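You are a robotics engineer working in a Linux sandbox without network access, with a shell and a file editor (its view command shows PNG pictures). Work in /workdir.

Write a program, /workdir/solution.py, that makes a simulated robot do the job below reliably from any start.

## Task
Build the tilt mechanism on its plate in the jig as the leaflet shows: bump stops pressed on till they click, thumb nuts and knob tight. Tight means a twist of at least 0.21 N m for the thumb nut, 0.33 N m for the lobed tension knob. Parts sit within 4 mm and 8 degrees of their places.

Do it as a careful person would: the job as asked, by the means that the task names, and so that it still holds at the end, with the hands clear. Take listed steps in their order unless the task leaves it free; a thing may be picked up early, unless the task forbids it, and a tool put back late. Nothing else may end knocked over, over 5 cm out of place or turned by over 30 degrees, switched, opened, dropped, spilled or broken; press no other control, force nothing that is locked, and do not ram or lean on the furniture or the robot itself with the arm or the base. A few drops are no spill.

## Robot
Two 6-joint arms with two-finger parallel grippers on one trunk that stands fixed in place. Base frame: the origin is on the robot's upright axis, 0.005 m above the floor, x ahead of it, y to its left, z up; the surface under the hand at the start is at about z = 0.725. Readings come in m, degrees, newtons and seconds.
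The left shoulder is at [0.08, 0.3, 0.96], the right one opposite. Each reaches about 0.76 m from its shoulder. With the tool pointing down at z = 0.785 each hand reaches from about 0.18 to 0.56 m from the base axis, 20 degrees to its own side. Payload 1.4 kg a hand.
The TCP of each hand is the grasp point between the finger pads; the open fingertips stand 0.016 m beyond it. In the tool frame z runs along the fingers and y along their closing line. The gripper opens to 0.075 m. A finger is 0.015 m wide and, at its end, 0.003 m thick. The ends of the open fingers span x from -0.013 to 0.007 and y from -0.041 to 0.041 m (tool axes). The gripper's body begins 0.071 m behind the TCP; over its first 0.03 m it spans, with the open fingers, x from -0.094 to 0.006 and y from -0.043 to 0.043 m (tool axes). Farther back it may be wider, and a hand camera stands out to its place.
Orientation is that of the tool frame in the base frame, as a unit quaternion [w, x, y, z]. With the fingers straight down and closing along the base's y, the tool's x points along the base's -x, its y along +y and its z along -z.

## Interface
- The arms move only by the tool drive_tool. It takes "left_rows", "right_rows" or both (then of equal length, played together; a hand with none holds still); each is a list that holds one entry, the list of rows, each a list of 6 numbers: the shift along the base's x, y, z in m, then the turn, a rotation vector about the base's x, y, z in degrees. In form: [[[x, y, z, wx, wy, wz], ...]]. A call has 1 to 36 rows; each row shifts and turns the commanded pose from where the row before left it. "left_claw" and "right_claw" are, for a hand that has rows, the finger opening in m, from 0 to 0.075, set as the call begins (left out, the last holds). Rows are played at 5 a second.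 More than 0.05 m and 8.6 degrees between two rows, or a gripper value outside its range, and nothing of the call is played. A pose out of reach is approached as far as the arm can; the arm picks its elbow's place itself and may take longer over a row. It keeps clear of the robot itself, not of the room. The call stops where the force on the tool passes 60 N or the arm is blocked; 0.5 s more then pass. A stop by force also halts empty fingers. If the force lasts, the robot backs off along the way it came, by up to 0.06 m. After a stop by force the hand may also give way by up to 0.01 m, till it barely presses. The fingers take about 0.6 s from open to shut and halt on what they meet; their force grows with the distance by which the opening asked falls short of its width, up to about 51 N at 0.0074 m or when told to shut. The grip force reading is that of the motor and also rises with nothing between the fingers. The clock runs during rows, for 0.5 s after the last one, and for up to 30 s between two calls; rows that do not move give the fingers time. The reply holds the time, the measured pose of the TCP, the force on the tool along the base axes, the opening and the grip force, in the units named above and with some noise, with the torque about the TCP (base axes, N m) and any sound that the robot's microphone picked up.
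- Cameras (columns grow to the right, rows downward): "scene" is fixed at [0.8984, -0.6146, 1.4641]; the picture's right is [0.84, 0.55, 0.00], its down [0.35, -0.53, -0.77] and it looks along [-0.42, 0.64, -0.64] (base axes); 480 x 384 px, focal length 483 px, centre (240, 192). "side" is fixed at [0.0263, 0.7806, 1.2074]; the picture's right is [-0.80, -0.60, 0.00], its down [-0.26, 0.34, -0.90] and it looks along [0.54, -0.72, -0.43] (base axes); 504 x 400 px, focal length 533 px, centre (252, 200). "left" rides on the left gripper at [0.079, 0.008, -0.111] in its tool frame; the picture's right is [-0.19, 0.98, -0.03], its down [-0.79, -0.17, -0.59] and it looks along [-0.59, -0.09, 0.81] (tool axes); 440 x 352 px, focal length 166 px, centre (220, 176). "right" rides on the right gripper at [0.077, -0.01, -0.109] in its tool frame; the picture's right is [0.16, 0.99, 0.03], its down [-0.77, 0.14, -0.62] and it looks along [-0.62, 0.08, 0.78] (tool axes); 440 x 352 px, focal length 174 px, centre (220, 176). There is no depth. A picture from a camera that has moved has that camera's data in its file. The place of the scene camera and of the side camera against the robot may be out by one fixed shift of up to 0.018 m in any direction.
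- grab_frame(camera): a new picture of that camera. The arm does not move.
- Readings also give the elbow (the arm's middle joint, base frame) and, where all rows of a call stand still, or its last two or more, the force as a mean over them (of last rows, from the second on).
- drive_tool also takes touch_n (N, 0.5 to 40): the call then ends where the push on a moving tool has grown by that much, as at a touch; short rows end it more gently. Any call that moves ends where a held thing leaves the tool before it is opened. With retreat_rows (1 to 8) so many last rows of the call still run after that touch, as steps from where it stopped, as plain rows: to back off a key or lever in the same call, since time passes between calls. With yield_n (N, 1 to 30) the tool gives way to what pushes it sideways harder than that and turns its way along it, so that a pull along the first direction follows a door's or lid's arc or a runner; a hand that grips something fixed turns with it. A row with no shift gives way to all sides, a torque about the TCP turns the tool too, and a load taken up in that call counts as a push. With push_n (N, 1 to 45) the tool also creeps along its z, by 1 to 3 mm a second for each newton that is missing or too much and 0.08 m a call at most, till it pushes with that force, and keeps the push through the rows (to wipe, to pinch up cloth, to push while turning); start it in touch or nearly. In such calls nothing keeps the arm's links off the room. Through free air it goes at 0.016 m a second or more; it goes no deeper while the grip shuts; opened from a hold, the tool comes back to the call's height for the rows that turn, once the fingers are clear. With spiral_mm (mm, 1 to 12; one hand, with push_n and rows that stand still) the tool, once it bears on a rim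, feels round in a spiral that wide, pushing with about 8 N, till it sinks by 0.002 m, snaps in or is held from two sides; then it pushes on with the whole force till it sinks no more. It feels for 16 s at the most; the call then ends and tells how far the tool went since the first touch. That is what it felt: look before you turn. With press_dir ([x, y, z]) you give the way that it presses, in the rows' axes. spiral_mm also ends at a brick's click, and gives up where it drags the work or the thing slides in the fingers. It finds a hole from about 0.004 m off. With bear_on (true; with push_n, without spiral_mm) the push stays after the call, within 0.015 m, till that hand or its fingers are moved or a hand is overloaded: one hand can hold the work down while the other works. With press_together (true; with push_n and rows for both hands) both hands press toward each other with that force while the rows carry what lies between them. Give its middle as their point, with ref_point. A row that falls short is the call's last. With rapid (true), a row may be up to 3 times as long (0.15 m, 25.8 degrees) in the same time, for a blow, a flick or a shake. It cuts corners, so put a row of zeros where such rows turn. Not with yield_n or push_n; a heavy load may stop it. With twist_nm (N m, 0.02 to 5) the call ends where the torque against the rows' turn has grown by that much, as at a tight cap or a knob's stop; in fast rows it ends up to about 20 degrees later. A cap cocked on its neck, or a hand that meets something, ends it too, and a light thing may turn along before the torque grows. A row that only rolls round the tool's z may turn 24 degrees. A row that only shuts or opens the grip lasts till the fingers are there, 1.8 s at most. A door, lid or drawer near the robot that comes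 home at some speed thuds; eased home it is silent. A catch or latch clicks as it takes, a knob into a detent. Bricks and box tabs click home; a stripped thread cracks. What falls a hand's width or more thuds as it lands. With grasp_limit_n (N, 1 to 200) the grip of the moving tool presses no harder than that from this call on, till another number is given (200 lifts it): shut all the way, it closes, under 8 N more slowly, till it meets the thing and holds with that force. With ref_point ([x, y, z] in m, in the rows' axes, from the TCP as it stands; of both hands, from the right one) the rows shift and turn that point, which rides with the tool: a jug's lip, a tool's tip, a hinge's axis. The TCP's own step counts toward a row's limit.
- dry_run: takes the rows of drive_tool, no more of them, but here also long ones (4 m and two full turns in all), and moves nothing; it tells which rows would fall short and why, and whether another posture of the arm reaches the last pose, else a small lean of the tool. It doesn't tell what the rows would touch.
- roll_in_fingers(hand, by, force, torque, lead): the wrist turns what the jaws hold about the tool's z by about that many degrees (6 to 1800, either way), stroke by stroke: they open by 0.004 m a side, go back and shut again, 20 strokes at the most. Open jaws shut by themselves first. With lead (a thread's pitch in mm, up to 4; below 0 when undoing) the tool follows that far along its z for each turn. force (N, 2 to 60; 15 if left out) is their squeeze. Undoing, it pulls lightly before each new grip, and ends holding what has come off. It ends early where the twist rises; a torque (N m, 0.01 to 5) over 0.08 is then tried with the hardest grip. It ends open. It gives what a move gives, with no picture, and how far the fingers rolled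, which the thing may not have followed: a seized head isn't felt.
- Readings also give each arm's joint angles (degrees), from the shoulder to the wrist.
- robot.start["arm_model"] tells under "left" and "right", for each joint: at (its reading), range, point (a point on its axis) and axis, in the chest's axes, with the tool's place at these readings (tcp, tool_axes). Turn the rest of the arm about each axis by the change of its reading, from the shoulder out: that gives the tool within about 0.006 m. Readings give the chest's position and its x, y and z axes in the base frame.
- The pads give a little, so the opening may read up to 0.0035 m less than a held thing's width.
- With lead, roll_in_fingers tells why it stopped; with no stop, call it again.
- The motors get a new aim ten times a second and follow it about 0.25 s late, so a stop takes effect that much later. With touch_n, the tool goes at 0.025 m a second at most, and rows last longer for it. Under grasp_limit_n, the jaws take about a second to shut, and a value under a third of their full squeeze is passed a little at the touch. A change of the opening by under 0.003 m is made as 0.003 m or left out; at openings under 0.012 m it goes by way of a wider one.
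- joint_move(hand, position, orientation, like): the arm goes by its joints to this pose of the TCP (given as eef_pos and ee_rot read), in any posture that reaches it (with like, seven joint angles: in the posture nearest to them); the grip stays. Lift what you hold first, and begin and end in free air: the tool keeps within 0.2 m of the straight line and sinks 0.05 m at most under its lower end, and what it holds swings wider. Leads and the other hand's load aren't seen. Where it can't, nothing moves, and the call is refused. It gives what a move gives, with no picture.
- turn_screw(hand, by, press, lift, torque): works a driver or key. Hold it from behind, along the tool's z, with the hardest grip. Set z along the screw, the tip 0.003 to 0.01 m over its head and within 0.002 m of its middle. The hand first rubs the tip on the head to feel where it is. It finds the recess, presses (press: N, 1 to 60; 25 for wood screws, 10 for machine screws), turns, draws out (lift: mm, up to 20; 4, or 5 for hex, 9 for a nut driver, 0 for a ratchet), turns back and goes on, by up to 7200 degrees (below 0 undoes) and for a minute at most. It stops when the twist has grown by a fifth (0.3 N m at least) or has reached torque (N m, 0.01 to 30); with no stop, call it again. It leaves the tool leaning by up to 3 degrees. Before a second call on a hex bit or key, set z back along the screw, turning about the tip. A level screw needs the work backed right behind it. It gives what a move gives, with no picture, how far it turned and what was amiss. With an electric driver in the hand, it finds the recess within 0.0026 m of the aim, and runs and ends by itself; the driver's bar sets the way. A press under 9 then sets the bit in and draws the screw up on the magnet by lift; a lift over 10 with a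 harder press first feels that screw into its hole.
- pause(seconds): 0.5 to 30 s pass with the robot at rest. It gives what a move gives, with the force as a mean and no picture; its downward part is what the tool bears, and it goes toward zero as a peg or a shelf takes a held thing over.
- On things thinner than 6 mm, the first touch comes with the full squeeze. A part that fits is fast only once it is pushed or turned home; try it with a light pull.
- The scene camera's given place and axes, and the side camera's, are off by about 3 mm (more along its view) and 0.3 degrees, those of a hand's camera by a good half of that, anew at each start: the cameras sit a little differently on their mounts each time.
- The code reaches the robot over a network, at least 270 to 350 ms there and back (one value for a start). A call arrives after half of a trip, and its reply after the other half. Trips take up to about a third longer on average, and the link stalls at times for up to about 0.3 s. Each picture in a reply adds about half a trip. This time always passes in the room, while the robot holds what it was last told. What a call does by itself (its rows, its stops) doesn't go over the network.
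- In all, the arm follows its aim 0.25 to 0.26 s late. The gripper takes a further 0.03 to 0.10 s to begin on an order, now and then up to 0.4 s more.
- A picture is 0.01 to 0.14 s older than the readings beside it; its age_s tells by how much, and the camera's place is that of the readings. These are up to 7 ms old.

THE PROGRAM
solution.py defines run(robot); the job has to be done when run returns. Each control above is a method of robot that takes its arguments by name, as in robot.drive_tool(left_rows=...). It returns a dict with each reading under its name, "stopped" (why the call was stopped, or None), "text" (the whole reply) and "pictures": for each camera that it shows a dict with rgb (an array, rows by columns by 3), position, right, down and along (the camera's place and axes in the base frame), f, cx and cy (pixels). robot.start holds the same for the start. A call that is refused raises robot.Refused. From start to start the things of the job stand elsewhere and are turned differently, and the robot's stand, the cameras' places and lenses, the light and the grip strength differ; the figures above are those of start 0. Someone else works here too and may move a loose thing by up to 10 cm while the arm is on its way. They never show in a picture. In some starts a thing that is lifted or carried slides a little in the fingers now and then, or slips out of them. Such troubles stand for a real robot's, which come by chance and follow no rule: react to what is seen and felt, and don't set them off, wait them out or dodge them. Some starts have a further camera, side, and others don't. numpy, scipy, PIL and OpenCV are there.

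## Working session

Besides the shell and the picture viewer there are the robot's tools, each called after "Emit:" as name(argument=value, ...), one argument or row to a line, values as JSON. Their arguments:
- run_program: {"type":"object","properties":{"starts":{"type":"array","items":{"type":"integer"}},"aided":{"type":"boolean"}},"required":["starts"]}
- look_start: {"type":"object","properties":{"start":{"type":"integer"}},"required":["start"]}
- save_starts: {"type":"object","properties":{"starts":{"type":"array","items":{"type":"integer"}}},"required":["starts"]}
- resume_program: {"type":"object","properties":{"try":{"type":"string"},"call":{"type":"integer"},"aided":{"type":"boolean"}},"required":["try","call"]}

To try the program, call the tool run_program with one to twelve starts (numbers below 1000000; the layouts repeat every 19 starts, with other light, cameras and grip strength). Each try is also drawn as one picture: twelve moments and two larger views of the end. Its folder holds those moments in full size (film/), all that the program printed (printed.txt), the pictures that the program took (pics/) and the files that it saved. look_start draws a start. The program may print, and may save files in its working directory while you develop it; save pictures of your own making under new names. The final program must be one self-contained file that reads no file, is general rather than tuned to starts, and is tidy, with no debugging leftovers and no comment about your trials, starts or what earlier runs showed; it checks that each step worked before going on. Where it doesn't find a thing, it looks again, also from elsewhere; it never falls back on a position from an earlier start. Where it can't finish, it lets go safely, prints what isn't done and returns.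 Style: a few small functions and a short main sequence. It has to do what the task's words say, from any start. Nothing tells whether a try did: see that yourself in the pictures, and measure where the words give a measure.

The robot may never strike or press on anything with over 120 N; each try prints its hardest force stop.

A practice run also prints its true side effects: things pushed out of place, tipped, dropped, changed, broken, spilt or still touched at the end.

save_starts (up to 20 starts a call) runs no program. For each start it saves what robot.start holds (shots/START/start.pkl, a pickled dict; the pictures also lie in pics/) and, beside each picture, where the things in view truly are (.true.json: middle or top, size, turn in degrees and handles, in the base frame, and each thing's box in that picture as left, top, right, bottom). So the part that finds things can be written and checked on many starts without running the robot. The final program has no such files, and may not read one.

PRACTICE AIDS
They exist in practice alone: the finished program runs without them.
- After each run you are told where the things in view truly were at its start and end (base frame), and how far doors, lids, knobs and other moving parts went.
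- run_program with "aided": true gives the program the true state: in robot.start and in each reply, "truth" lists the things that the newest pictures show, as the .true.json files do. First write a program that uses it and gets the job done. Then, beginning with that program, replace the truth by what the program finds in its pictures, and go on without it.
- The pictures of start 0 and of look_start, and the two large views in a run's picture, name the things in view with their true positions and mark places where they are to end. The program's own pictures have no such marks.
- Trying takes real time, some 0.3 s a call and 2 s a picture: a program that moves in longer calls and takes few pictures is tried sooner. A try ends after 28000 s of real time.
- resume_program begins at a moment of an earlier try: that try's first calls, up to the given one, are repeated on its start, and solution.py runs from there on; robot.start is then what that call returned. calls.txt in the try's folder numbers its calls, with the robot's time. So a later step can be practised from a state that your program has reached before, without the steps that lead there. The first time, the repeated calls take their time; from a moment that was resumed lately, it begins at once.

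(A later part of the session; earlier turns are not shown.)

```bash
cd /workdir && cat src/d_*.py src/e_*.py src/f_*.py
```

```text
from c_view import *
# ---------------------------------------------------------------- shapes, and fitting them to pictures

def circle(count=24):
    return carry(turn(Z, np.arange(count) * 360 / count), [X / 2])[:, 0, :2]


def loft(outline, *levels):
    """A solid as a stack of counter-clockwise rings: the outline at each scale and height."""
    return np.array([np.c_[scale * np.array(outline), np.full(len(outline), z)] for scale, z in levels])


def drum(diameter, low, high, x=0, y=0):
    return loft(circle(12 if diameter < 10 else 24), (diameter, low), (diameter, high)) + [x, y, 0]


def block(xs, ys, zs):
    return loft([(xs[0], ys[0]), (xs[1], ys[0]), (xs[1], ys[1]), (xs[0], ys[1])], (1, zs[0]), (1, zs[1]))


def rod(*levels):
    return carry(turn(Y, 90), loft(circle(), *levels))


def edges_of(solid, hole):
    """Rows of a point on an edge, its direction, the normals of its two faces, its length and whether it is sharp."""
    runs = np.roll(solid, -1, 1) - solid
    up = unit(np.cross(solid[0], runs[0]).sum(0)) + 0 * solid[:1]
    sides = unit(np.cross(runs[:-1], np.diff(solid, axis=0)))
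    faces = np.r_[-up, up][:len(solid)] if hole else np.r_[-up, sides, up]
    edges = [(solid, runs, faces, faces)] if hole else [
        (solid, runs, faces[1:], faces[:-1]), (solid[:-1], np.diff(solid, axis=0), np.roll(sides, 1, 1), sides)]
    rows = []
    for start, run, first, second in np.concatenate([np.stack(edge, -2).reshape(-1, 4, 3) for edge in edges]):
        count = int(norm(run) / min(3.5 + norm(run) / 25, 10)) + 1
        if hole or np.cross(first, second) @ run > 1e-6:
            rows += [np.r_[start + (k + 0.5) / count * run, unit(run), first, second, norm(run) / count,
                           hole or first @ second < 0.6] for k in range(count)]
    return rows


class Shape:
    """Solids, the holes through them, and solids that are mostly out of sight."""

    def __init__(self, solids, holes=(), hidden=()):
        self.solids = [*solids, *hidden]
        self.corners = np.concatenate([solid.reshape(-1, 3) for solid in self.solids])
        rows = np.array(sum([edges_of(s, False) for s in solids] + [edges_of(h, True) for h in holes], []))
        self.points, self.along, self.first, self.second = np.split(rows[:, :12], 4, axis=1)
        self.length, self.sharp = rows[:, 12], rows[:, 13] > 0

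    def edges(self, poses, view):
        """The edge points that face a view: whose pose they are, their places, normals in the picture, lengths in pixels."""
        sight = carry(inv(poses), [place_of(view.pose)]) - self.points
        first, second = np.sum(sight * self.first, -1) > 0, np.sum(sight * self.second, -1) > 0
        owner, index = np.nonzero((first != second) | (first & self.sharp))
        points, along = (np.einsum("nij,nj->ni", poses[owner, :3, :3], local[index]) for local in (self.points, self.along))
        points += place_of(poses)[owner]
        run = view.project(points + along) - view.project(points)
        return owner, points, unit(run)[:, ::-1] * [1, -1], norm(run, axis=1) * self.length[index]


def find_edges(shape, pose, view, reach):
    """The shape's edge points with the pixels found for them, their normals and weights."""
    _, points, normals, length = shape.edges(pose[None], view)
    pixels = view.project(points)
    keep = view.shows(pixels) & (view.depth(points) > 30)
    points, normals, pixels, weights = points[keep], normals[keep], pixels[keep], (np.minimum(length, 3) / 3)[keep]
    if not keep.any():
        return points, pixels, normals, weights, weights
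    offsets, steps = edge_profiles(view.rgb, pixels, normals, reach)
    offsets, heights = strongest(offsets, norm(steps, axis=-1), reach)
    return points, pixels + normals * offsets[:, None], normals, weights, heights ** 2 / (heights ** 2 + 25 ** 2)


def fit_shape(shape, pose, views, cover, reaches=(3, 2, 1.5, 1.5), expected=None):
    """Move a shape onto its edges in the views; cover tells how far it may be from where it is expected.

    Returns the pose, the pictures' information on it and the share of edges that were found.
    """
    expected = pose if expected is None else expected
    for reach in reaches:
        found = [(view, *find_edges(shape, pose, view, reach)) for view in views]
        start, spread = pose, max(reach / 4, 0.4)
        for _ in range(3):
            weight, pull, agree, total = np.zeros((6, 6)), inv(cover) @ step_between(expected, pose), 0, 1e-9
            for view, points, pixels, normals, share, clear in found:
                points = carry(pose @ inv(start), points)
                miss = np.sum((view.project(points) - pixels) * normals, 1)
                slopes = view.slopes(points, normals)
                slopes = np.c_[slopes, np.radians(np.cross(points - place_of(pose), slopes))]
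                trust = share * clear / (spread ** 2 + miss ** 2)
                weight += slopes.T @ (slopes * trust[:, None])
                pull += slopes.T @ (trust * miss)
                agree, total = agree + np.sum(share * clear * (np.abs(miss) < 0.8)), total + share.sum()
            pose = stepped(pose, -np.linalg.solve(weight + inv(cover), pull))
    return pose, weight, agree / total
from d_shape import *
# ---------------------------------------------------------------- the jig and the parts

STUDS = [(28, 88), (-28, 88), (28, -80), (-28, -80)]
LONG_STUD = (0, -32)
LONG_STUD_SOLID = drum(8, 0, 99, *LONG_STUD)
FIXTURES = [
    loft(BOARD, (1, TABLE), (1, 0)), loft(PLATE, (1, 0), (1, PLATE_TOP)), LONG_STUD_SOLID, drum(6, 0, 15, 0, 32),
    *[drum(6, 0, 47, *stud) for stud in STUDS],
    *[drum(6, 0, 14, x, -32) for x in (-30, 30)],
    *[block((x - 10, x + 10), (-12, 20), (0, 10)) for x in (-30, 30)],
    *[block((x - 2, x + 2), (46, 66), (0, 28)) for x in (-30, 70)],
    *[block((-49, 49), (y - 7, y + 7), (0, 7)) for y in (-128, 128)],
    *[block((x - 7, x + 7), (y - 12, y + 12), (0, 7)) for x in (-92, 92) for y in (-104, 90)],
    *[drum(6, 0, 12, 74, y) for y in (172, 218, 264, 310)],
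    *[drum(12, 0, 15, x, y) for x, y in ((20, 215), (90, -170), (91, -235), (95, -310))],
    *[block((x - 4, x + 4), (y - 12, y + 12), (0, 22)) for x, y in ((-68, 296), (-11, 296), (-50, 365), (60, 365))],
    *[block((-36, 36), (y - 4, y + 4), (0, 12)) for y in (-216, -316)], block((-24, -16), (334, 342), (0, 18))]


def spins(count, span=360):
    return turn(Z, np.arange(count) * span / count)


SPINS, HALF_TURNS, ON_SIDE, ON_HEAD = spins(24), spins(2), turn(Y, 90), turn(Y, 180)
# Colours against the table's: the least and most of ln(red / green), ln(green / blue) and ln(brightness).
RED = [(0.5, 0.1, -1.5), (1.5, 3, 0.3)]
BRASS = [(0.1, 0.45, -2), (0.55, 3, 0.6)]
BLUE = [(-1.5, -1, -1.8), (0.05, -0.15, 0)]
WHITE = [(-0.05, -0.07, -0.55), (0.11, 0.15, 0.7)]
BLACK = [(-0.15, -0.15, -2.5), (0.2, 0.25, -0.75)]
SLATE = [(-0.12, -0.16, -1.2), (0.04, 0.02, 0.1)]
MIRROR = [(-0.06, -0.08, -1.2), (0.28, 0.45, 0.15)]


class Kind:
    """A kind of part, standing upright on its origin.

    Each grip is a closing line (None: any line across z), the point for the pads' middle and the width there.
    Its twins are the poses in which it works the same, its rests those in which it can lie on level ground.
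    """

    def __init__(self, name, colour, sure_score, shape, grips, twins, rests):
        self.name, self.colour, self.sure_score, self.shape, self.grips = name, np.array(colour), sure_score, shape, grips
        self.twins, self.round, self.reversible = twins, len(twins) >= len(SPINS), len(twins) > len(SPINS)
        self.size = np.ptp(shape.corners, axis=0)
        self.sway = min(0.55 * np.degrees(np.arctan2(self.size[:2].min(), self.size[2])), 17)
        self.middle = (shape.corners.min(0) + shape.corners.max(0)) / 2
        self.rests = self.set_down(np.concatenate(rests))

    def coloured(self, colours):
        return np.all((colours > self.colour[0]) & (colours < self.colour[1]), 1)

    def nearest_twin(self, pose, other):
        """Of the poses that are as good as this one, the most like the other."""
        twins = pose @ self.twins
        twin = twins[norm(turn_of(twins @ inv(other)), axis=1).argmin()]
        return twin @ turn(Z, self.round * turn_of(inv(twin) @ other)[2])

    def set_down(self, poses):
        """These poses, shifted so that the part's middle is over the origin and its lowest point at zero height."""
        poses = shift(-carry(poses, [self.middle])[:, 0]) @ poses
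        return shift(-carry(poses, self.shape.corners)[..., 2].min(1)[:, None] * Z) @ poses


def tube(name, colour, sure_score, width, height, bore, grip_height):
    """A round part that works either way up."""
    return Kind(name, colour, sure_score, Shape([drum(width, 0, height)], [drum(bore, 0, height)]),
                [(None, grip_height * Z, width), (None, (height - grip_height) * Z, width), (Z, height / 2 * Z, height)],
                np.r_[SPINS, SPINS @ shift(height * Z) @ ON_HEAD], [SPINS[:1], spins(12, 180) @ ON_SIDE])


SADDLE = [(-12, 0), (12, 0), (12, 22), (7.2, 22), (5.4, 18.3), (5.4, 10), (-5.4, 10), (-5.4, 18.3), (-7.2, 22), (-12, 22)]
LOBES = circle(36) * (44.6 + 3.1 * np.cos(np.arange(36) * np.pi / 3))[:, None]

STOP = Kind("bump stop", RED, 0.5, Shape([loft(circle(), (16, 0), (16, 17), (10, 21))], [drum(6.6, 0, 21)[:1]]),
            [(None, 11 * Z, 16), (Z, 10.5 * Z, 21)], SPINS, [[np.eye(4), ON_HEAD], SPINS @ ON_SIDE])
BUSH = Kind("saddle bush", WHITE, 0.45, Shape([carry(turn(Z, 90) @ turn(X, 90), loft(SADDLE, (1, -6), (1, 6)))]),
            [(Y, 16 * Z, 24), (X, 16 * Z, 12), (Z, 11 * Z, 22)], HALF_TURNS,
            [spins(12, 180), spins(12, 180) @ ON_HEAD, SPINS @ ON_SIDE, SPINS @ turn(X, 90)])
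PIN = Kind("pivot pin", MIRROR, 0.5, Shape([rod((14, -42), (14, -38), (10, -38), (10, 38), (14, 38), (14, 42))]),
           [(Y, np.array([x, 0, 1.]), 10) for x in (-5, 5)], (HALF_TURNS[:, None] @ turn(X, np.arange(-18, 19, 9))).reshape(-1, 4, 4),
           [spins(36, 180)])
SMALL_SPRING = tube("small spring", BRASS, 0.38, 12.2, 14.6, 8.5, 10)
LEVER = Kind("height lever rod", MIRROR, 0.56,
             Shape([rod((8, -45), (8, -39), (14, -39), (14, -35), (8, -35), (8, -25), (14, -25), (14, -21), (8, -21), (8, 105)),
                    block((-7, 7), (-34, -4), (-1.5, 1.5)), block((105, 139), (-10.5, 10.5), (-3, 3))]),
             [(Y, np.array([35, 0, 1.]), 8)], SPINS[:1], [spins(96)])
SLEEVE = tube("spacer sleeve", MIRROR, 0.54, 14, 30, 6.5, 21)
COVER = Kind("mechanism cover", SLATE, 0.55,
             Shape([block((-42, 42), (-99, 99), (0, 4)), drum(38, 4, 30, 0, 28)],
                   [drum(7.5, 0, 4, x, y - 4) for x, y in STUDS] + [drum(9.3, 0, 4, 0, -36), drum(28.5, 4, 30, 0, 28)[1:]]),
             [(None, np.array([0, 28, 17.]), 38)], SPINS[:1], [spins(96)])
NUT = Kind("thumb nut", BRASS, 0.55, Shape([drum(21.6, 4, 13)], [drum(6, 0, 13), drum(13, 0, 4)[:1]], [drum(13, 0, 4)]),
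           [(None, 11 * Z, 22), (None, 7 * Z, 22), (Z, 6.5 * Z, 13)], SPINS, [[np.eye(4), ON_HEAD], SPINS @ ON_SIDE])
TENSION_SPRING = tube("tension spring", BLUE, 0.42, 21.6, 39.5, 14.5, 28)
DISC = tube("thrust disc", WHITE, 0.66, 32, 8, 9.2, 7)
KNOB = Kind("tension knob", BLACK, 0.62, Shape([loft(LOBES, (1, 9), (1, 28), (0.82, 32))], [], [drum(25, 0, 9)]),
            [(turn(Z, angle)[:3, 0], 20 * Z, 43 if angle % 60 else 47.7) for angle in range(0, 180, 30)], spins(6),
            [spins(5, 60), spins(5, 60) @ ON_HEAD, SPINS @ ON_SIDE @ turn(Z, 30)])
COVER.rests = shift(12 * Z) @ COVER.rests

# Where the parts go, in the leaflet's order, from how far above that they first meet their seat, and the push to get them in.
Seat = namedtuple("Seat", "kind pose rim force")
SEATS = [
    *[Seat(STOP, shift([x, -32, 4]), 10, 10) for x in (30, -30)],
    *[Seat(BUSH, shift([x, 4, 4]), 6, 14) for x in (30, -30)],
    Seat(PIN, shift([0, 4, 19.5]), 11, 5),
    Seat(SMALL_SPRING, shift([0, 32, 4]), 11, 3),
    Seat(LEVER, shift([0, 56, 20.5]), 11, 4),
    *[Seat(SLEEVE, shift([*stud, 4]), 43, 5) for stud in STUDS[::-1]],
    Seat(COVER, shift([0, 4, 34]), 65, 6),
    *[Seat(NUT, shift([*stud, 38]), 9, 5) for stud in STUDS],
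    Seat(TENSION_SPRING, shift([*LONG_STUD, 38]), 61, 3),
    Seat(DISC, shift([*LONG_STUD, 78]), 21, 3),
    Seat(KNOB, shift([*LONG_STUD, 86]), 13, 5)]
TORQUES = {NUT: 0.21, KNOB: 0.33}
HOMES = {PIN: shift([-40, 296, 19.5]), LEVER: shift([-20, 365, 19.5]), DISC: shift([90, -235, 6])}


class Part:
    def __init__(self, kind, pose, score=1):
        self.kind, self.pose, self.score, self.fitted, self.failures, self.moves = kind, pose, score, False, [], 0

    def overlaps(self, other):
        """Whether either part's middle lies in or close to the other's box."""
        return any(np.all(np.abs(carry(inv(a.pose), b.middle) - a.kind.middle) < a.kind.size / 2 + 4)
                   for a, b in ((self, other), (other, self)))

    @property
    def sure(self):
        return self.score > self.kind.sure_score

    @property
    def middle(self):
        return carry(self.pose, self.kind.middle)

    @property
    def rests(self):
        """The ways in which the part can lie where it is."""
        return shift([*self.middle[:2], BARE.floor(self.middle)]) @ self.kind.rests

    @property
    def solids(self):
        return [carry(self.pose, solid) for solid in self.kind.shape.solids]


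def solids_of(parts):
    return [solid for part in parts for solid in part.solids]


class Ground:
    """A map of the heights of the table, the jig and these solids: half mm over the table for each square mm."""
    CORNER, SIZE = np.array([-450, -700]), (950, 1400)

    def __init__(self, solids=()):
        self.maps = {0: np.zeros(self.SIZE, np.uint16)}
        for solid in sorted([*FIXTURES, *solids], key=lambda s: s[..., 2].max()):
            rings = (solid[..., :2] - self.CORNER)[..., ::-1].round().astype(np.int32)
            outline = rings[0] if np.ptp(rings, axis=0).max() < 1 else cv2.convexHull(rings.reshape(-1, 2))
            cv2.fillPoly(self.maps[0], [outline], 2 * float(solid[..., 2].max() - TABLE))

    def height(self, points, margin=0):
        """The greatest height within the margin round each point, or the least for a margin below zero."""
        if margin not in self.maps:
            disc = cv2.getStructuringElement(cv2.MORPH_ELLIPSE, (2 * abs(margin) + 1,) * 2)
            self.maps[margin] = (cv2.dilate if margin > 0 else cv2.erode)(self.maps[0], disc)
        rows, columns = ((points[..., k] + (0.5 - self.CORNER[k])).astype(int).clip(0, self.SIZE[k] - 1) for k in (0, 1))
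        return self.maps[margin][rows, columns] / 2 + TABLE

    def floor(self, points):
        """The height without what is too narrow to stand on."""
        if "floor" not in self.maps:
            self.maps["floor"] = cv2.morphologyEx(self.maps[0], cv2.MORPH_OPEN, np.ones((25, 25)))
        return self.height(points, "floor")

    def headroom(self, poses, points, margin):
        """How far each pose could sink before one of its points comes down on something."""
        points = carry(poses, points)
        return (points[..., 2] - self.height(points, margin)).min(-1)


BARE = Ground()
from e_parts import *
# ---------------------------------------------------------------- the hands

FADING = list(np.linspace(1, 0, 7))
LIGHT = 2.5
MOST_DROOP = np.array([0.5, 3, 2.5, 3, 2.5, 1])


def finger_solids(outline, gap):
    """A piece of both fingers, from its corners' x and z in the tool's frame and the thickness there."""
    x, z, thickness = np.array(outline, float).T
    finger = np.array([np.c_[x, 0 * x + gap / 2, z], np.c_[x, thickness + gap / 2, z]])
    return [finger, (finger * [1, -1, 1])[::-1]]


def fingers_shown(gap):
    """The fingers' ends as the hand's camera sees them, then their roots."""
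    return (finger_solids([(6, -25, 10.3), (-35.6, -25, 10.3), (-6.7, 15, 2.4), (6, 15, 2.4)], gap + 0.7)
            + finger_solids([(6, -70, 32), (-100, -70, 26), (-100, -52, 26), (-40, -22, 10), (6, -22, 10)], gap))


def skin(solid, pitch):
    """Points all over a solid with four corners to a ring."""
    counts = [int(norm(np.diff(solid.reshape(2, 4, 3)[:, [0, 1, 3, 2]].reshape(2, 2, 2, 3), axis=k), axis=-1).max() / pitch) + 2
              for k in range(3)]
    shares = np.stack(np.meshgrid(*[np.linspace(0, 1, count) for count in counts]), -1).reshape(-1, 3)
    a, b, c = shares[((shares == 0) | (shares == 1)).any(1)].T
    return np.einsum("in,jn,ijk->nk", [1 - a, a], [(1 - b) * (1 - c), (1 - b) * c, b * c, b * (1 - c)], solid)


def hand_points(gap, mount):
    """Points on the fingertips, and on the rest of the gripper and its camera, in the tool's frame."""
    tips = finger_solids([(6, -8, 7.5), (-29, -8, 7.5), (-6.5, 16, 3), (6, 16, 3)], gap)
    rest = (finger_solids([(6, -25, 11), (-45, -25, 11), (-29, -8, 7.5), (6, -8, 7.5)], gap)
            + finger_solids([(6, -62, 24), (-70, -44, 16), (-45, -25, 11), (6, -25, 11)], gap)
            + finger_solids([(-60, -66, 16), (-97, -66, 16), (-97, -54, 16), (-70, -44, 16)], gap)
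            + [block((-94, 6), (-44, 44), (-76, -70)), block((0, 75), (-9, 9), (-113, -106)), block((-76, -12), (-32, 32), (-200, -76)),
               carry(mount, block((-12, 12), (-12, 12), (-12, 12)))])
    return np.concatenate([skin(s, 4) for s in tips]), np.concatenate([skin(s, 8 if s[..., 2].min() > -150 else 25) for s in rest])


def tremble(levels):
    """Leads for the joints that swing to and fro from row to row."""
    return np.outer(np.multiply(levels, (-1.0) ** np.arange(len(levels))), STICTION)


class Hand:
    """One arm with its gripper and camera; it takes and gives poses in the jig's frame.

    The aim is the reading that is wanted, the order what the motors are told so that the soft joints get there.
    """

    def __init__(self, robot, belief, side):
        self.robot, self.belief, self.side = robot, belief, side
        self.reading = None
        self.take(robot.start)
        self.aim = self.order = self.reading
        self.droop, self.droop_doubt, self.heard = np.zeros(6), 1, ""
        self.mount = inv(self.reading) @ camera_pose(robot.start["pictures"][side])
        self.part, self.hold, self.white, self.parked, self.outlines = None, None, None, False, {}

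    def take(self, reply):
        before, self.reply = self.reading, reply
        w, x, y, z = self.read("ee_rot")
        self.reading = shift(1000 * self.read("eef_pos"))
        self.reading[:3, :3] = Rotation.from_quat([x, y, z, w]).as_matrix()
        if before is not None:
            self.belief.moved(self.side, joint_angles(self.side, self.reading) - joint_angles(self.side, before))

    def read(self, name):
        return np.array(self.reply[f"{self.side}_{name}"])

    @property
    def pose(self):
        return self.belief.tool(self.side, self.reading)

    @property
    def shoulder(self):
        return place_of(self.belief.to_jig(shift(SHOULDER[self.side])))

    @property
    def gap(self):
        return 1000 * self.read("gripper_width") / self.belief.size

    def angles(self, poses):
        """The joint angles that reach these poses, near enough for planning."""
        return joint_angles(self.side, self.belief.to_base(poses)) - self.belief.errors(self.side)[1]

    def slack(self, poses):
        """How many degrees the joint that is nearest its limit has left."""
        angles = self.angles(poses)
        return np.minimum(angles - JOINT_LOW, JOINT_HIGH - angles).min(-1)

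    def points(self, gap):
        gap = round(gap * self.belief.size)
        if gap not in self.outlines:
            self.outlines[gap] = hand_points(gap, self.mount)
        return [points / self.belief.size for points in self.outlines[gap]]

    def path(self, poses, speed):
        """The aims, row by row, that lead to these poses one after the other."""
        path = [self.aim]
        for pose in poses:
            path += paced(line(self.side, path[-1], self.belief.reading(self.side, pose)), speed)
        return path[1:] or path

    def follow(self, path, lead=0, gap=None, **options):
        """Play a path of aims, with the joints led on by so much more; tells whether it got through."""
        if gap is not None:
            options[f"{self.side}_claw"] = float(np.clip(gap * self.belief.size / 1000, 0, 0.075))
        angles = joint_angles(self.side, np.array(path))
        self.droop_doubt = min(self.droop_doubt + 0.03 + np.ptp(angles, axis=0).max() / 60, 2)
        angles = np.clip(angles + self.droop + lead, JOINT_LOW, JOINT_HIGH)
        orders = np.array([self.order] + [link_poses(self.side, row)[-1] for row in angles])
        rows = step_between(orders[:-1], orders[1:]) * [1e-3, 1e-3, 1e-3, 1, 1, 1]
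        pieces = np.maximum(norm(rows[:, :3], axis=1) / 0.049, norm(rows[:, 3:], axis=1) / 8.5).astype(int) + 1
        rows = np.repeat(rows / pieces[:, None], pieces, axis=0)
        self.aim, self.order = path[-1], orders[-1]
        for first in range(0, len(rows), 36):
            options[f"{self.side}_rows"] = [rows[first:first + 36].tolist()]
            self.take(self.robot.drive_tool(**options))
            self.heard += str(self.reply.get("heard") or "")
            if self.reply["stopped"] or "out of reach" in self.reply["text"]:
                self.aim = self.order = self.reading
                return False
        return True

    def go(self, *poses, speed=200, rest=0, gap=None):
        """Aim at these poses one after the other; the soft arm presses lightly on what holds it back."""
        path = self.path(poses, speed)
        return self.follow(path + path[-1:] * rest, gap=gap)

    def glide(self, path, gap=None):
        """Follow a path through free air, shake the joints loose at its end, and learn how far they droop."""
        through = self.follow(path + path[-1:] * 6, tremble([0] * (len(path) - 1) + FADING), gap)
        gain = self.droop_doubt = self.droop_doubt / (1 + self.droop_doubt)
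        miss = joint_angles(self.side, self.aim) - joint_angles(self.side, self.reading)
        self.droop = np.clip(self.droop + gain * miss, -MOST_DROOP, MOST_DROOP)
        return through

    def move(self, *poses, speed=80, gap=None):
        return self.glide(self.path(poses, speed), gap)

    def home_in(self, goal, within=1.0, tries=3):
        """Move to a pose again and again till the arm comes to rest close to it."""
        for _ in range(tries):
            self.move(goal)
            miss = norm(step_between(self.pose, goal) * [1, 1, 0.6, 0.4, 0.4, 0.4])
            if miss < within:
                break
            self.droop_doubt += miss > 2.5

    def land(self, pose, speed=12):
        """Go slowly toward a pose, trembling so that no joint sticks."""
        path = self.path([pose], speed)
        return self.follow(path + path[-1:] * 3, tremble([0.8] * len(path) + FADING[2::2]))

    def bearing(self, path, forces):
        """The leads for the joints that make the tool press straight down with these forces along a path."""
        return np.reshape(forces, (-1, 1)) * [pressing(self.side, angles) for angles in joint_angles(self.side, np.array(path))]

    def press(self, force, radius=0, shake=1.0):
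        """Bear down lightly, rub once round the aim if a radius is given, and press for a moment; the light push stays on."""
        ring = list(shift(loft(circle(16), (2 * radius, 0))[0]) @ self.aim) if radius else []
        ramp = list(np.linspace(LIGHT, force, int(force / 4) + 1))
        forces = [LIGHT] * len(ring) + ramp + [force] * 3 + ramp[::-1]
        path = ring + [self.aim] * (len(forces) - len(ring))
        return self.follow(path, self.bearing(path, forces) + tremble([shake] * (len(path) - 1) + [0]))

    def find_fingers(self, picture, mount):
        shape = Shape(fingers_shown(self.gap * self.belief.size)[:2])
        shape.sharp[:], shape.length[shape.points[:, 2] < -20] = False, 0
        view = View(picture, scaled(self.belief.seat(self.side, mount), self.belief.size))
        pose, weight, agree = fit_shape(shape, np.eye(4), [view], np.diag([3, 3, 3, .01, .01, .01]) ** 2, (6, 4, 3, 2, 1.5))
        if agree > 0.6:
            self.belief.learn_seat(self.side, mount, place_of(pose), weight[:3, :3] / 4)

    def look(self, clutter):
        """Take a picture and learn from the open fingers in it, and from the jig where the clutter leaves it free."""
        picture = self.robot.grab_frame(camera=self.side)["pictures"][self.side]
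        belief, mount = self.belief, inv(self.reading) @ camera_pose(picture)
        if self.gap > 65:
            self.find_fingers(picture, mount)
        pose, slope = belief.expect(self.side, self.reading, mount)
        fingers = [carry(self.pose, solid / belief.size) for solid in fingers_shown(self.gap * belief.size)]
        view = View(picture, pose).without(fingers)
        seen, cover = view.without(clutter), slope @ belief.cover @ slope.T
        weight, view.agree = track_jig(seen, cover + slope[:, :4] @ np.diag([4, 4, 0, 0.3]) @ slope[:, :4].T)
        miss = view.miss = step_between(pose, seen.pose)
        if view.agree >= 25:
            if miss @ inv(np.eye(6) + weight @ cover) @ weight @ miss > 40:
                belief.doubt_jig(norm(miss[:2]))
            belief.learn(self.side, self.reading, mount, seen.pose, weight)
        view.hand, view.pose = self, self.pose @ belief.seat(self.side, mount)
        return view
```

```bash
cd /workdir && cat src/g_*.py src/h_*.py src/i_*.py
```

```text
from f_hand import *
# ---------------------------------------------------------------- choosing how to move a part

PAD = 8 * Z
LEANS, HEADINGS = np.r_[-40:44:4., 44:66:2.], np.arange(-180, 180, 12.)
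ATTITUDES = tool_pose(0 * Z, *np.meshgrid(HEADINGS, LEANS)).reshape(-1, 4, 4)
Way = namedtuple("Way", "cost hand grasp width hold goal", defaults=[np.inf] + [None] * 5)
# How far the closing fingers swivel a part, and how far their pads sit off its middle; a set is used if those before give no way.
ROUGHNESS = [[(0, 0)], [(0, -4), (0, 4), (-20, 0), (20, 0)], [(angle, offset) for angle in (0, -20, 20, -38, 38) for offset in (-8, -4, 0, 6)]]


def cheapest(ways):
    return min(ways, key=lambda way: way.cost, default=Way())


def lean_of(tool):
    return 180 - tilt_of(tool)


def grasps(kind, pose):
    """For each grip the tool poses round a part, and the width that they meet."""
    for line, point, width in kind.grips:
        axis, headings, slant = pose[:3, :3] @ (Z if line is None else line), HEADINGS, np.eye(4)
        if line is None and abs(axis[2]) < 0.99:
            headings = heading_of(axis) + np.array([0, 180])
        elif line is not None:
            headings, slant = heading_of(axis) + np.array([90, -90]), turn(unit(np.cross(axis, Z)), np.degrees(np.arcsin(axis[2].clip(-1, 1))))
        if tilt_of(slant) < 40:
            tools = tool_pose(0 * Z, *np.meshgrid(headings, LEANS)).reshape(-1, 4, 4)
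            yield shift(carry(pose, point)) @ slant @ tools @ shift(-PAD), width


def strain(hand, tools):
    """What speaks against these tool poses for the arm; infinite where they or the room above them are out of reach."""
    slack, elbow = np.minimum(hand.slack(tools), hand.slack(raised(tools, 40)) + 2), hand.angles(tools)[..., 2]
    return np.where(slack < 4, np.inf, np.maximum(25 - slack, 0) ** 2 / 200 + np.maximum(65 - elbow, 0) ** 2 / 700)


def clearance(hand, ground, tools, gap):
    """How far the hand could sink from these poses, and a cost for things that stand close by."""
    tips, rest = hand.points(gap)
    room = np.minimum(ground.headroom(tools, tips, 1) - 1.5, ground.headroom(tools, rest, 3) - 2)
    near = [ground.headroom(tools, points, margin) - np.minimum(room, 0) for points, margin in ((tips, 4), (rest, 9))]
    return room, np.clip(-near[0] / 3, 0, 1.5) + np.clip(-near[1] / 5, 0, 1.5)


def opening(hand, ground, tool, width):
    """The widest useful opening of the fingers for which there is room at this pose."""
    gaps = width + np.array([24, 18, 12, 8])
    rooms, crowds = np.array([clearance(hand, ground, tool, gap) for gap in gaps]).T
    return gaps[np.argmin(crowds + np.maximum(-rooms, 0) + np.arange(4) / 4)]


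def picks(hand, ground, kind, pose, offset):
    """The ways in which a hand can take a part; the pads sit off the middle by the offset."""
    ways = []
    for tools, width in grasps(kind, pose):
        tools = shift(offset * np.cross(tools[:, :3, 1], Z)) @ tools
        costs = strain(hand, tools) + (lean_of(tools) / 40) ** 2
        tools, costs = tools[costs < np.inf], costs[costs < np.inf]
        room, crowd = clearance(hand, ground, tools, width + 10)
        lifts = np.maximum(-room, 0)
        bites = np.abs(tools[:, 2, :3]) @ [6, 0, 8] - lifts
        ways += [Way(cost, hand, tool, width, inv(tool) @ pose)
                 for cost, tool in zip((costs + crowd + lifts / 5)[bites > 3], raised(tools, lifts)[bites > 3])]
    return ways


def placing(way, ground, goals, costs, bound):
    """The way with the best of these goals for its part; none if it costs over the bound."""
    tools, best = goals @ inv(way.hold), Way(bound)
    costs = way.cost + costs + strain(way.hand, tools) + (lean_of(tools) / 40) ** 2 + np.where(lean_of(tools) > 72, np.inf, 0)
    for some in np.array_split(np.argsort(costs), len(costs) // 60 + 1)[:12]:
        if costs[some[0]] < best.cost:
            rooms, crowds = np.array([clearance(way.hand, ground, tools[some], way.width + more) for more in (0, 8)]).swapaxes(0, 1)
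            totals = np.where(rooms.min(0) < -1, np.inf, costs[some] + crowds.mean(0))
            if totals.min() < best.cost:
                best = way._replace(cost=totals.min(), goal=goals[some[totals.argmin()]])
    return best


def best_way(ways, ground, kind, goals_for):
    """The cheapest of these picks together with a placing; goals_for gives the goals and their costs for a hand and hold."""
    best, tried = Way(), set()
    for way in ways:
        likeness = way.hand, way.width, *(way.hold[:3, 2:] if kind.round else way.hold).round(1).ravel()
        if way.cost < best.cost and likeness not in tried:
            tried.add(likeness)
            goals, costs = goals_for(way.hand, way.hold)
            if len(goals):
                best = cheapest([best, placing(way, ground, goals, costs, best.cost)])
    return best


def stroke(hand, ground, seat):
    """The longest run of poses through which the upright tool can turn a threaded part clockwise on its seat."""
    _, point, width = seat.kind.grips[0]
    place = carry(seat.pose, point + PAD)
    tools = tool_pose(place, heading_of(place - hand.shoulder) + np.arange(120, -121, -6), np.zeros(41))
    free = (hand.slack(tools) > 5) & (clearance(hand, ground, tools, width + 12)[1] < 1)
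    runs = [run[free[run]] for run in np.split(np.arange(41), np.flatnonzero(~free))]
    return tools[max(runs, key=len)]


def onto(seat, ground):
    """Goals on a seat; the tool needs to stand upright and a long stroke to turn a thread, and had better stand so elsewhere."""
    goals, strokes = seat.pose @ seat.kind.twins, {}

    def goals_for(hand, hold):
        leans = lean_of(goals @ inv(hold))
        if seat.kind not in TORQUES:
            return goals, np.where(leans < 40, (leans / 16) ** 2, np.inf)
        if hand not in strokes:
            strokes[hand] = len(stroke(hand, ground, seat))
        return goals, np.where(leans < 9, (leans / 3) ** 2, np.inf) + (18 / (strokes[hand] + 0.1)) ** 4
    return goals_for


def free_spots(hands, ground, kind):
    """Level places with room for a part, and a cost for the things round them."""
    spots = plan_points(np.arange(-320, 200, 15.), np.arange(-440, 440, 15.), 0).reshape(-1, 3)
    spots[:, 2] = ground.height(spots)
    radius = int(kind.size[:2].max() / 2)
    free = (ground.height(spots, radius + 14) == ground.height(spots, -radius - 8)) & np.isin(spots[:, 2], (0, TABLE))
    ahead = place_of(hands[0].belief.to_base(shift(spots)))[:, 0]
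    by_lever = (np.abs(spots[:, 0] - 110) < 55 + radius) & (np.abs(spots[:, 1] - 56) < 35 + radius)
    spots = spots[free & ~by_lever & (ahead > 250) & (ahead < 560)]
    crowd = sum(np.clip(ground.height(spots, radius + more) - spots[:, 2], 0, 30) / 50 for more in (25, 45))
    return spots, crowd + 3 * (spots[:, 2] < 0)


def ease(hand, ground, places, lean):
    """What speaks against reaching out to these places with the tool at this lean."""
    tools = tool_pose(places + 20 * Z, heading_of(places - hand.shoulder), lean + 0 * places[:, 0])
    return strain(hand, tools) + np.clip(-clearance(hand, ground, tools, 30)[0], 0, 2 + lean / 10)


def aside(kind, spots, spot_costs, outward=None, dead_ends=()):
    """Goals on many of the cheapest spots and a few others.

    The part stands there, or else it lies unlike in the dead ends and with its top against the spot's outward direction.
    """
    some = np.argsort(spot_costs)[np.unique((np.linspace(0, 0.99, 80) ** 2 * len(spots)).astype(int))]
    lying = outward is not None
    ups = (kind.rests[kind.rests[:, 2, 2] < 0.5] if lying else kind.twins)[:, 2, :3]
    ups = np.unique(carry(kind.twins[:len(SPINS)], ups).reshape(-1, 3).round(4), axis=0)

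    def goals_for(hand, hold):
        poses = ATTITUDES @ hold
        off = np.degrees(np.arccos((poses[:, 2, :3] @ ups.T).max(1).clip(-1, 1)))
        off = np.minimum(off, np.abs(tilt_of(poses) - 90)) if lying and kind.round else off
        poses, off = kind.set_down(poses[off < kind.sway]), off[off < kind.sway]
        drops = np.maximum(1 - carry(poses @ inv(hold), np.concatenate(hand.points(20)))[..., 2].min(1), 0)
        poses, costs = raised(poses, drops), 3 * (off / kind.sway) ** 2 + np.where(drops < 1 + 4 * lying, drops / 2, np.inf)
        costs = spot_costs[some, None] + costs + sum(20 * likeness_of(poses, end) for end in dead_ends)
        if lying:
            facing = outward[some] @ poses[:, :3, 2].T
            costs = costs + 8 * (1 - np.abs(facing) if kind.reversible else 1 + facing) + 25 * (tilt_of(poses) > 135)
        return (shift(spots[some])[:, None] @ poses).reshape(-1, 4, 4), costs.ravel()
    return goals_for


def likeness_of(poses, other):
    return np.exp(-np.sum((poses - other)[..., :3, :3] ** 2, (-1, -2)))


def all_picks(hands, ground, part, roughness=ROUGHNESS[0]):
    """The picks of both hands, the best first; those like one that has failed on this part cost more."""
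    ways = []
    for angle, offset in roughness:
        pose = shift(part.middle) @ turn(Z, angle) @ shift(-part.middle) @ part.pose
        for way in sum((picks(hand, ground, part.kind, pose, offset) for hand in hands), []):
            doubt = abs(angle) / 15 + (offset / 4) ** 2 + sum(2.5 * likeness_of(way.grasp, failure) for failure in part.failures)
            ways.append(way._replace(cost=way.cost + doubt))
    return sorted(ways, key=lambda way: way.cost)


def upright_way(hands, rest, part, seat, ways):
    """The best of these picks that ends on the seat, or else where the part stands better; tells also which of the two."""
    direct = best_way(ways, rest, part.kind, onto(seat, rest)) if seat else Way()
    if direct.cost < 6 or part.kind in (COVER, LEVER, PIN) or not ways:
        return direct, True
    spots, costs = free_spots(hands, rest, part.kind)
    at_seat = [best_way(all_picks([hand], rest, Part(part.kind, seat.pose)), rest, part.kind, onto(seat, rest)).cost
               if seat else 0 for hand in hands]
    onward = np.min([ease(hand, rest, spots, 0) + cost for hand, cost in zip(hands, at_seat)], 0) - min(*at_seat, 99)
    standing = best_way(ways, rest, part.kind, aside(part.kind, spots, costs + onward.clip(0, 12)))
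    return (direct, True) if direct.cost < standing.cost + 4 + 2 * part.moves else (standing, False)


def lying_way(hands, rest, part, seat, ways):
    """The best of these picks that lays the part down so that the next move can stand it up."""
    spots, costs = free_spots(hands, rest, part.kind)
    eases = np.array([ease(hand, rest, spots, 48) for hand in hands])
    outward, tried = unit((spots - np.array([hand.shoulder for hand in hands])[eases.argmin(0)]) * [1, 1, 0]), []
    for _ in range(6):
        goals_for = aside(part.kind, spots, costs + 2 * eases.min(0).clip(0, 12), outward, [way.goal for way in tried])
        way = best_way(ways, rest, part.kind, goals_for)
        laid = Part(part.kind, way.goal)
        if not way.hand or upright_way(hands, rest, laid, seat, all_picks(hands, rest, laid))[0].hand:
            return way
        tried.append(way)
    return tried[part.moves % 6]


def plan(hands, rest, part, seat=None):
    """The next move of a part toward its seat, and whether it ends there. With no seat, the part is only to be stood up."""
    for roughness in ROUGHNESS:
        ways = all_picks(hands, rest, part, roughness)
        way, last = upright_way(hands, rest, part, seat, ways)
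        if not way.hand and not last:
            way = lying_way(hands, rest, part, seat, ways)
        if way.hand:
            break
    return way, last
from g_plan import *
# ---------------------------------------------------------------- finding parts in the pictures

CELL, TILE = 3, 24
PALE = (BUSH, SLEEVE, DISC, PIN, LEVER)
EASIEST_FIRST = [LEVER, PIN, COVER, KNOB, DISC, TENSION_SPRING, STOP, NUT, SMALL_SPRING, BUSH, SLEEVE]
RESTING, LEANING = np.diag([3, 3, 0.7, 2, 2, 10]) ** 2, np.diag([3, 3, 3, 10, 10, 10]) ** 2


def grain(view):
    """For each pixel the direction of the edge there as a doubled angle, faint ones fading out, and whether it is free."""
    if not hasattr(view, "grain"):
        smooth = cv2.GaussianBlur(view.rgb, (0, 0), 0.7)
        slope = (cv2.Sobel(smooth, -1, 1, 0) + 1j * cv2.Sobel(smooth, -1, 0, 1)) / 8
        energy = np.sum(np.abs(slope) ** 2, -1)
        doubled = np.sum(slope ** 2, -1) / (energy + 12 + 4 * np.median(energy)) * view.free
        view.grain = np.dstack([127 * doubled.real, 127 * doubled.imag, view.free]).astype(np.int8)
    return view.grain


def edge_scores(shape, poses, shifts, views):
    """How well a shape's edges run along the pictures' edges, from -1 to 1, for each pose with each shift.

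    Edges in the shape's main direction count less, as any straight line would match those.
    """
    total, weight = np.zeros((2, len(poses), len(shifts)))
    for view in views:
        owner, points, normals, length = shape.edges(poses, view)
        local = np.float32((points - place_of(view.pose)) @ view.pose[:3, :3]).T[:, :, None] + np.float32(shifts @ view.pose[:3, :3]).T[:, None]
        pixels = np.float32(view.focal) * local[:2] / np.maximum(local[2], 1) + np.float32(view.centre + 0.5)[:, None, None]
        image = grain(view)
        found = image[pixels[1].clip(0, len(image) - 1).astype(int), pixels[0].clip(0, image.shape[1] - 1).astype(int)]
        shares = np.float32((owner == np.arange(len(poses))[:, None]) * np.minimum(length, 8))
        doubled = (normals @ [1, 1j]) ** 2
        bias = (shares @ doubled / (shares.sum(1) + 1))[owner]
        bias /= np.maximum(np.abs(bias) / 0.3, 1)
        doubled = np.complex64((doubled - bias) / (1 - np.abs(bias) ** 2) / 127)[:, None]
        total += shares @ (found[..., 0] * doubled.real + found[..., 1] * doubled.imag)
        weight += shares @ found[..., 2]
    return total / (weight + 25)


def colours_at(view, pixels):
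    red, green, blue = np.log(sample(cv2.blur(view.rgb, (3, 3)), pixels).clip(3) / view.hand.white).T
    return np.float32(np.c_[red - green, green - blue, np.log(np.exp([red, green, blue]).mean(0))])


def score_of(kind, pose, views):
    """How well the views show a part at this pose; the wrong colour halves the score."""
    inside = carry(pose, 0.25 * kind.middle + 0.75 * kind.shape.points)
    share = sum(kind.coloured(colours_at(view, view.project(inside))).mean() / len(views) for view in views)
    return edge_scores(kind.shape, pose[None], np.zeros((1, 3)), views)[0, 0] * min(0.5 + 1.7 * share, 1)


def settle(kind, pose, views, doubt=RESTING):
    """A guess of a part's pose fitted to the views, with its score."""
    pose = fit_shape(kind.shape, pose, views, doubt, (4, 3, 2, 1.5))[0]
    return score_of(kind, pose, views), pose


def locate(part, views, reach=9):
    """A part's pose and score in new views, near where it was thought to be."""
    kind, poses = part.kind, part.pose[None]
    if kind not in (COVER, *HOMES):
        poses = np.r_[poses, part.rests]
    steps = np.linspace(-reach, reach, 2 * reach // 2 + 1)
    shifts = plan_points(steps, steps, 0).reshape(-1, 3)
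    scores = edge_scores(kind.shape, poses, shifts, views)
    guesses = [part.pose] + [shift(shifts[scores[i].argmax()]) @ poses[i] for i in np.argsort(-scores.max(1))[:3]]
    found = [settle(kind, pose, views) for pose in guesses]
    found = [(score, kind.nearest_twin(pose, part.pose)) for score, pose in found]
    return max(found, key=lambda guess: guess[0] + 0.12 * (abs(guess[1][2, 2] - part.pose[2, 2]) < 0.2) + upright_bonus(guess[1]))


def upright_bonus(pose):
    return 0.06 * (tilt_of(pose) < 10)


def best_views(views, point, ground, count=4):
    """The nearest views in which nothing that is known stands before this point."""
    good = []
    for view in views:
        sight = place_of(view.pose) - point
        ray = point + unit(sight) * np.arange(24, 140, 2.)[:, None]
        if view.depth(point) > 60 and view.shows(view.project(point)) and np.all(ray[:, 2] > ground.height(ray)):
            good.append((norm(sight), view))
    return [view for _, view in sorted(good, key=lambda pair: pair[0])[:count]]


class Search:
    """A search for parts among the cells of a level grid that are marked as open."""

    def __init__(self, views, cells, open_cells):
        self.views, self.cells, self.open, self.seen = views, cells, open_cells, []
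        self.found, self.untried = defaultdict(list), defaultdict(open_cells.copy)
        self.cells[..., 2] = BARE.floor(cells)
        points = self.cells + 6 * Z
        for view in views:
            shown = np.nonzero(view.shows(view.project(points)) & (view.depth(points) > 40))
            pixels = view.project(points[shown])
            edges = grain(view)[..., :2] / np.float32(127)
            cornered = cv2.blur(norm(edges, axis=-1), (15, 15)) - norm(cv2.blur(edges, (15, 15)), axis=-1)
            weights = (200 / norm(points[shown] - place_of(view.pose), axis=-1)) ** 4
            self.seen.append((shown, colours_at(view, pixels), sample(cornered, pixels) > 0.12, np.float32(weights)))

    def likely(self, kind):
        """How much of what the pictures show round each cell looks like this kind, or at least like some small thing."""
        votes, total = np.zeros((2,) + self.cells.shape[:2])
        for shown, colours, cornered, weights in self.seen:
            votes[shown] += weights * np.maximum(kind.coloured(colours) * (cornered if kind in PALE else 1), 0.22 * cornered)
            total[shown] += weights
        window = (int(kind.size.min() / CELL / 2) | 1,) * 2
        likely = cv2.blur(votes / (total + 0.1) * self.open, (31, 31) if kind is COVER else window) * self.open
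        return likely * np.where(self.cells[..., 2] < 0, 0.5, 1) if kind is COVER else likely

    def guesses(self, kind, ground, least):
        """For each patch of likely cells that has not been tried yet the best few ways to lie there, each with its score."""
        likely = self.likely(kind) * (ground.height(self.cells, 2) < self.cells[..., 2] + (16 if kind is COVER else 2))
        least *= {COVER: 1.6 * likely.max(), SMALL_SPRING: 0.5}.get(kind, 1)
        for _ in range(200):
            index = np.unravel_index((likely * self.untried[kind]).argmax(), likely.shape)
            if likely[index] < max(least, 0.15):
                break
            peak = self.cells[index]
            patch = (norm((self.cells - peak)[..., :2], axis=-1) < TILE / 2 + 1) & self.untried[kind]
            shifts, self.untried[kind][patch] = self.cells[patch & (likely > 0.3 * likely[index])] - peak, False
            scores = edge_scores(kind.shape, shift(peak) @ kind.rests, shifts, best_views(self.views, peak + 10 * Z, ground))
            yield [(scores[rest].max(), shift(peak + shifts[scores[rest].argmax()]) @ kind.rests[rest])
                   for rest in np.argsort(-scores.max(1))[:3]]

    def find(self, kind, count, parts, least):
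        """Guesses at the so many parts of a kind that are missing, where they are at least this likely; the best first."""
        ground, found = Ground(solids_of(parts)), self.found[kind]
        if kind in HOMES:
            score, pose = settle(kind, HOMES[kind], best_views(self.views, carry(HOMES[kind], kind.middle), ground))
            found.append((2 * score, pose))
        if not any(kind in HOMES and part.sure for part in apart(kind, found, parts)):
            for patch in sorted(self.guesses(kind, ground, least), key=lambda patch: -patch[0][0])[:2 * count + 4]:
                views = best_views(self.views, carry(patch[0][1], kind.middle), ground)
                found += [settle(kind, pose, views) for _, pose in patch]
        return apart(kind, found, parts)


def apart(kind, found, parts):
    """The fair ones of these scored poses as parts, the best first, without those that overlap the jig or another part."""
    kept = []
    for score, pose in sorted(found, key=lambda guess: -guess[0] - upright_bonus(guess[1])):
        part = Part(kind, pose, score)
        sunk = kind not in HOMES and part.middle[2] < BARE.height(part.middle, -1) + 2
        if score > kind.sure_score / 2 and not sunk and not any(part.overlaps(other) for other in parts + kept):
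            kept.append(part)
    return kept
from h_find import *
# ---------------------------------------------------------------- moving about the bench

# Tool poses for a look round: x and y in the base frame, heading, lean and roll, for the left hand.
STATIONS = [(320, 300, 0, -15, 0), (360, 460, 30, 15, 100), (560, 420, 15, 30, 100), (640, 420, 10, 40, 100),
            (520, 420, 15, 15, 100), (520, 300, 0, 0, 100), (520, 140, -20, 15, 70), (600, 260, -5, 30, 0),
            (600, 100, -20, 30, -100), (480, 100, -25, 0, -100), (280, 140, -35, -15, -70), (320, 180, -25, -15, -35),
            (360, 220, -15, -15, -35)]
PARKING = (270, 430, 30, 0, 0)
BEAM = block((0, 178), (-700, 700), (0, 865))
TABLE_EDGE, WIDE_OPEN, HOVER = 190, 99, 40


class Bench:
    """The hands and the parts as far as they are known; ghosts are parts that turned out not to be there."""

    def __init__(self, robot):
        self.belief, self.parts, self.ghosts, self.failures, self.surveys, self.stale = Belief(), [], [], [], 0, True
        self.hands = [Hand(robot, self.belief, side) for side in ("left", "right")]
        scene = robot.start["pictures"]["scene"]
        found = self.belief.to_base(search_jig(View(scene, self.belief.to_jig(camera_pose(scene))), 200))
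        self.belief.mean[:4] = np.r_[place_of(found), turn_of(found)[2]]
        self.home = None

    def ground(self, *without):
        beam = carry(self.belief.to_jig(np.eye(4)), BEAM / self.belief.size)
        return Ground([beam] + solids_of(part for part in self.parts if part not in without))

    def station(self, hand, x, y, heading, lean, roll, height=135):
        sign = 1 if hand.side == "left" else -1
        pose = tool_pose([x, sign * y, self.belief.mean[2] + height], sign * heading, lean) @ turn(Z, sign * roll)
        return self.belief.to_jig(pose)

    def park(self, hand):
        if not hand.parked:
            self.cross(hand, self.station(hand, *PARKING, height=190))
        hand.parked = True

    def travel(self, hand, goal, gap=None, exact=True):
        """Cross over to a goal, with the other hand out of the way."""
        self.park(self.hands[hand is self.hands[0]])
        hand.parked = False
        if not self.cross(hand, goal, gap, exact) and exact:
            raise Failed(f"the {hand.side} hand did not get through")

    def cross(self, hand, goal, gap=None, exact=False):
        """Go up as far as needed, across, and down to the goal; tells whether the hand got through."""
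        points = np.concatenate(hand.points(min(max(hand.gap, gap or 0), 80)))[::2]
        if hand.part:
            points = np.r_[points, carry(hand.hold, hand.part.kind.shape.points)]
        low = line(hand.side, hand.aim, self.belief.reading(hand.side, goal))
        lifts = 12 - self.ground(hand.part).headroom(np.array([self.belief.tool(hand.side, aim) for aim in low]), points, 14)
        steps_apart = np.abs(np.arange(len(low)) - np.arange(len(low))[:, None])
        high = raised(low, np.max(lifts - 5 * np.maximum(steps_apart - 2, 0), 1).clip(0))
        up, down = (paced(np.array(ends), 150) * int(norm(ends[0] - ends[1]) > 2) for ends in ((low[0], high[0]), (high[-1], low[-1])))
        if up and gap is not None and not hand.follow(up):
            return False
        path = up * (gap is None) + paced(high, 200) + down
        return hand.glide(path[:-1] + [low[-1]], gap) if exact else hand.follow(path, gap=gap)

    def look(self, hand):
        if hand.part:
            hand.part.pose = hand.pose @ hand.hold
        return hand.look(solids_of(part for part in self.parts if part.fitted or part is hand.part))

    def look_round(self, hand):
        """Pictures from all of a hand's stations, which lie a little differently each time."""
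        views, change = [], np.array([-12, -10, 0, 0, 0, 8]) * (self.surveys % 3)
        for station in STATIONS:
            self.travel(hand, self.station(hand, *(np.r_[station, 135] + change)), WIDE_OPEN, exact=False)
            views.append(self.look(hand))
        if hand.white is None:
            table = plan_points(np.arange(-230, -150, 10.), np.arange(-400, 400, 10.), TABLE).reshape(-1, 3)
            hand.white = np.median(np.concatenate([
                sample(view.rgb, view.project(table))[view.shows(view.project(table)) & (view.depth(table) > 30)] for view in views]), 0)
        return views

    def survey(self):
        """Look the whole bench over with both hands, and find the loose parts anew."""
        self.belief.doubt_jig(8)
        views = [view for hand in sorted(self.hands, key=lambda hand: hand.parked) for view in self.look_round(hand)]
        if self.home is None:
            self.home = self.belief.to_base(np.eye(4))
        self.parts = [part for part in self.parts if part.fitted]
        self.search(views)
        self.ghosts, self.surveys, self.stale = [], self.surveys + 1, False

    def lose(self, part):
        self.parts.remove(part)
        self.stale = True

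    def loose(self):
        return [part for part in self.parts if not part.fitted]

    def missing(self, *kinds):
        return sum(seat.kind in kinds for seat in SEATS) - sum(part.kind in kinds for part in self.parts)

    def search(self, views):
        """Find what is missing, in front of the leaflet and on the table: first what is plain, then the rest from close by."""
        cells = plan_points(np.arange(-380, 430, CELL), np.arange(-600, 600, CELL), 0)
        base = carry(self.belief.to_base(np.eye(4)), cells * self.belief.size)
        x, y, _ = np.moveaxis(carry(inv(self.home), base) / self.belief.size, -1, 0)
        search = Search(views, cells, (base[..., 0] > TABLE_EDGE) & (x < np.where(np.abs(y) < 245, 220, 290)) & (np.abs(y) < 530))
        for kind in filter(self.missing, EASIEST_FIRST):
            self.parts += [part for part in self.guesses(search, kind, 0.5) if part.sure][:self.missing(kind)]
        for kind in filter(self.missing, EASIEST_FIRST):
            for part in self.guesses(search, kind, 0.2)[:self.missing(kind) + 3]:
                if self.missing(kind) and (part.sure or self.confirms(part)):
                    self.parts.append(part)

    def guesses(self, search, kind, least):
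        return search.find(kind, self.missing(kind), self.parts + [ghost for ghost in self.ghosts if ghost.kind is kind], least)

    def confirms(self, part):
        """Whether a picture from as close as a hand gets shows this part."""
        ground, ways = self.ground(), []
        backs, leans = np.reshape(np.meshgrid([20, 50, 100, 170], [-20, 0, 20, 40]), (2, -1))
        for hand in self.hands:
            tools = tool_pose(70 * Z - np.outer(backs, X), 0 * leans, leans)
            tools = shift(part.middle) @ turn(Z, heading_of(part.middle - hand.shoulder)) @ tools
            tools = raised(tools, np.maximum(15 - ground.headroom(tools, np.concatenate(hand.points(78)), 14), 0))
            costs = strain(hand, tools) + norm(place_of(tools) - part.middle, axis=1) / 20
            ways.append(Way(costs.min(), hand, tools[costs.argmin()]))
        way = cheapest(ways)
        if way.cost == np.inf:
            return False
        self.travel(way.hand, way.grasp, WIDE_OPEN, exact=False)
        part.score, part.pose = locate(part, [self.look(way.hand)], 5)
        return part.score > 0.75 * part.kind.sure_score and not any(map(part.overlaps, self.parts))
```

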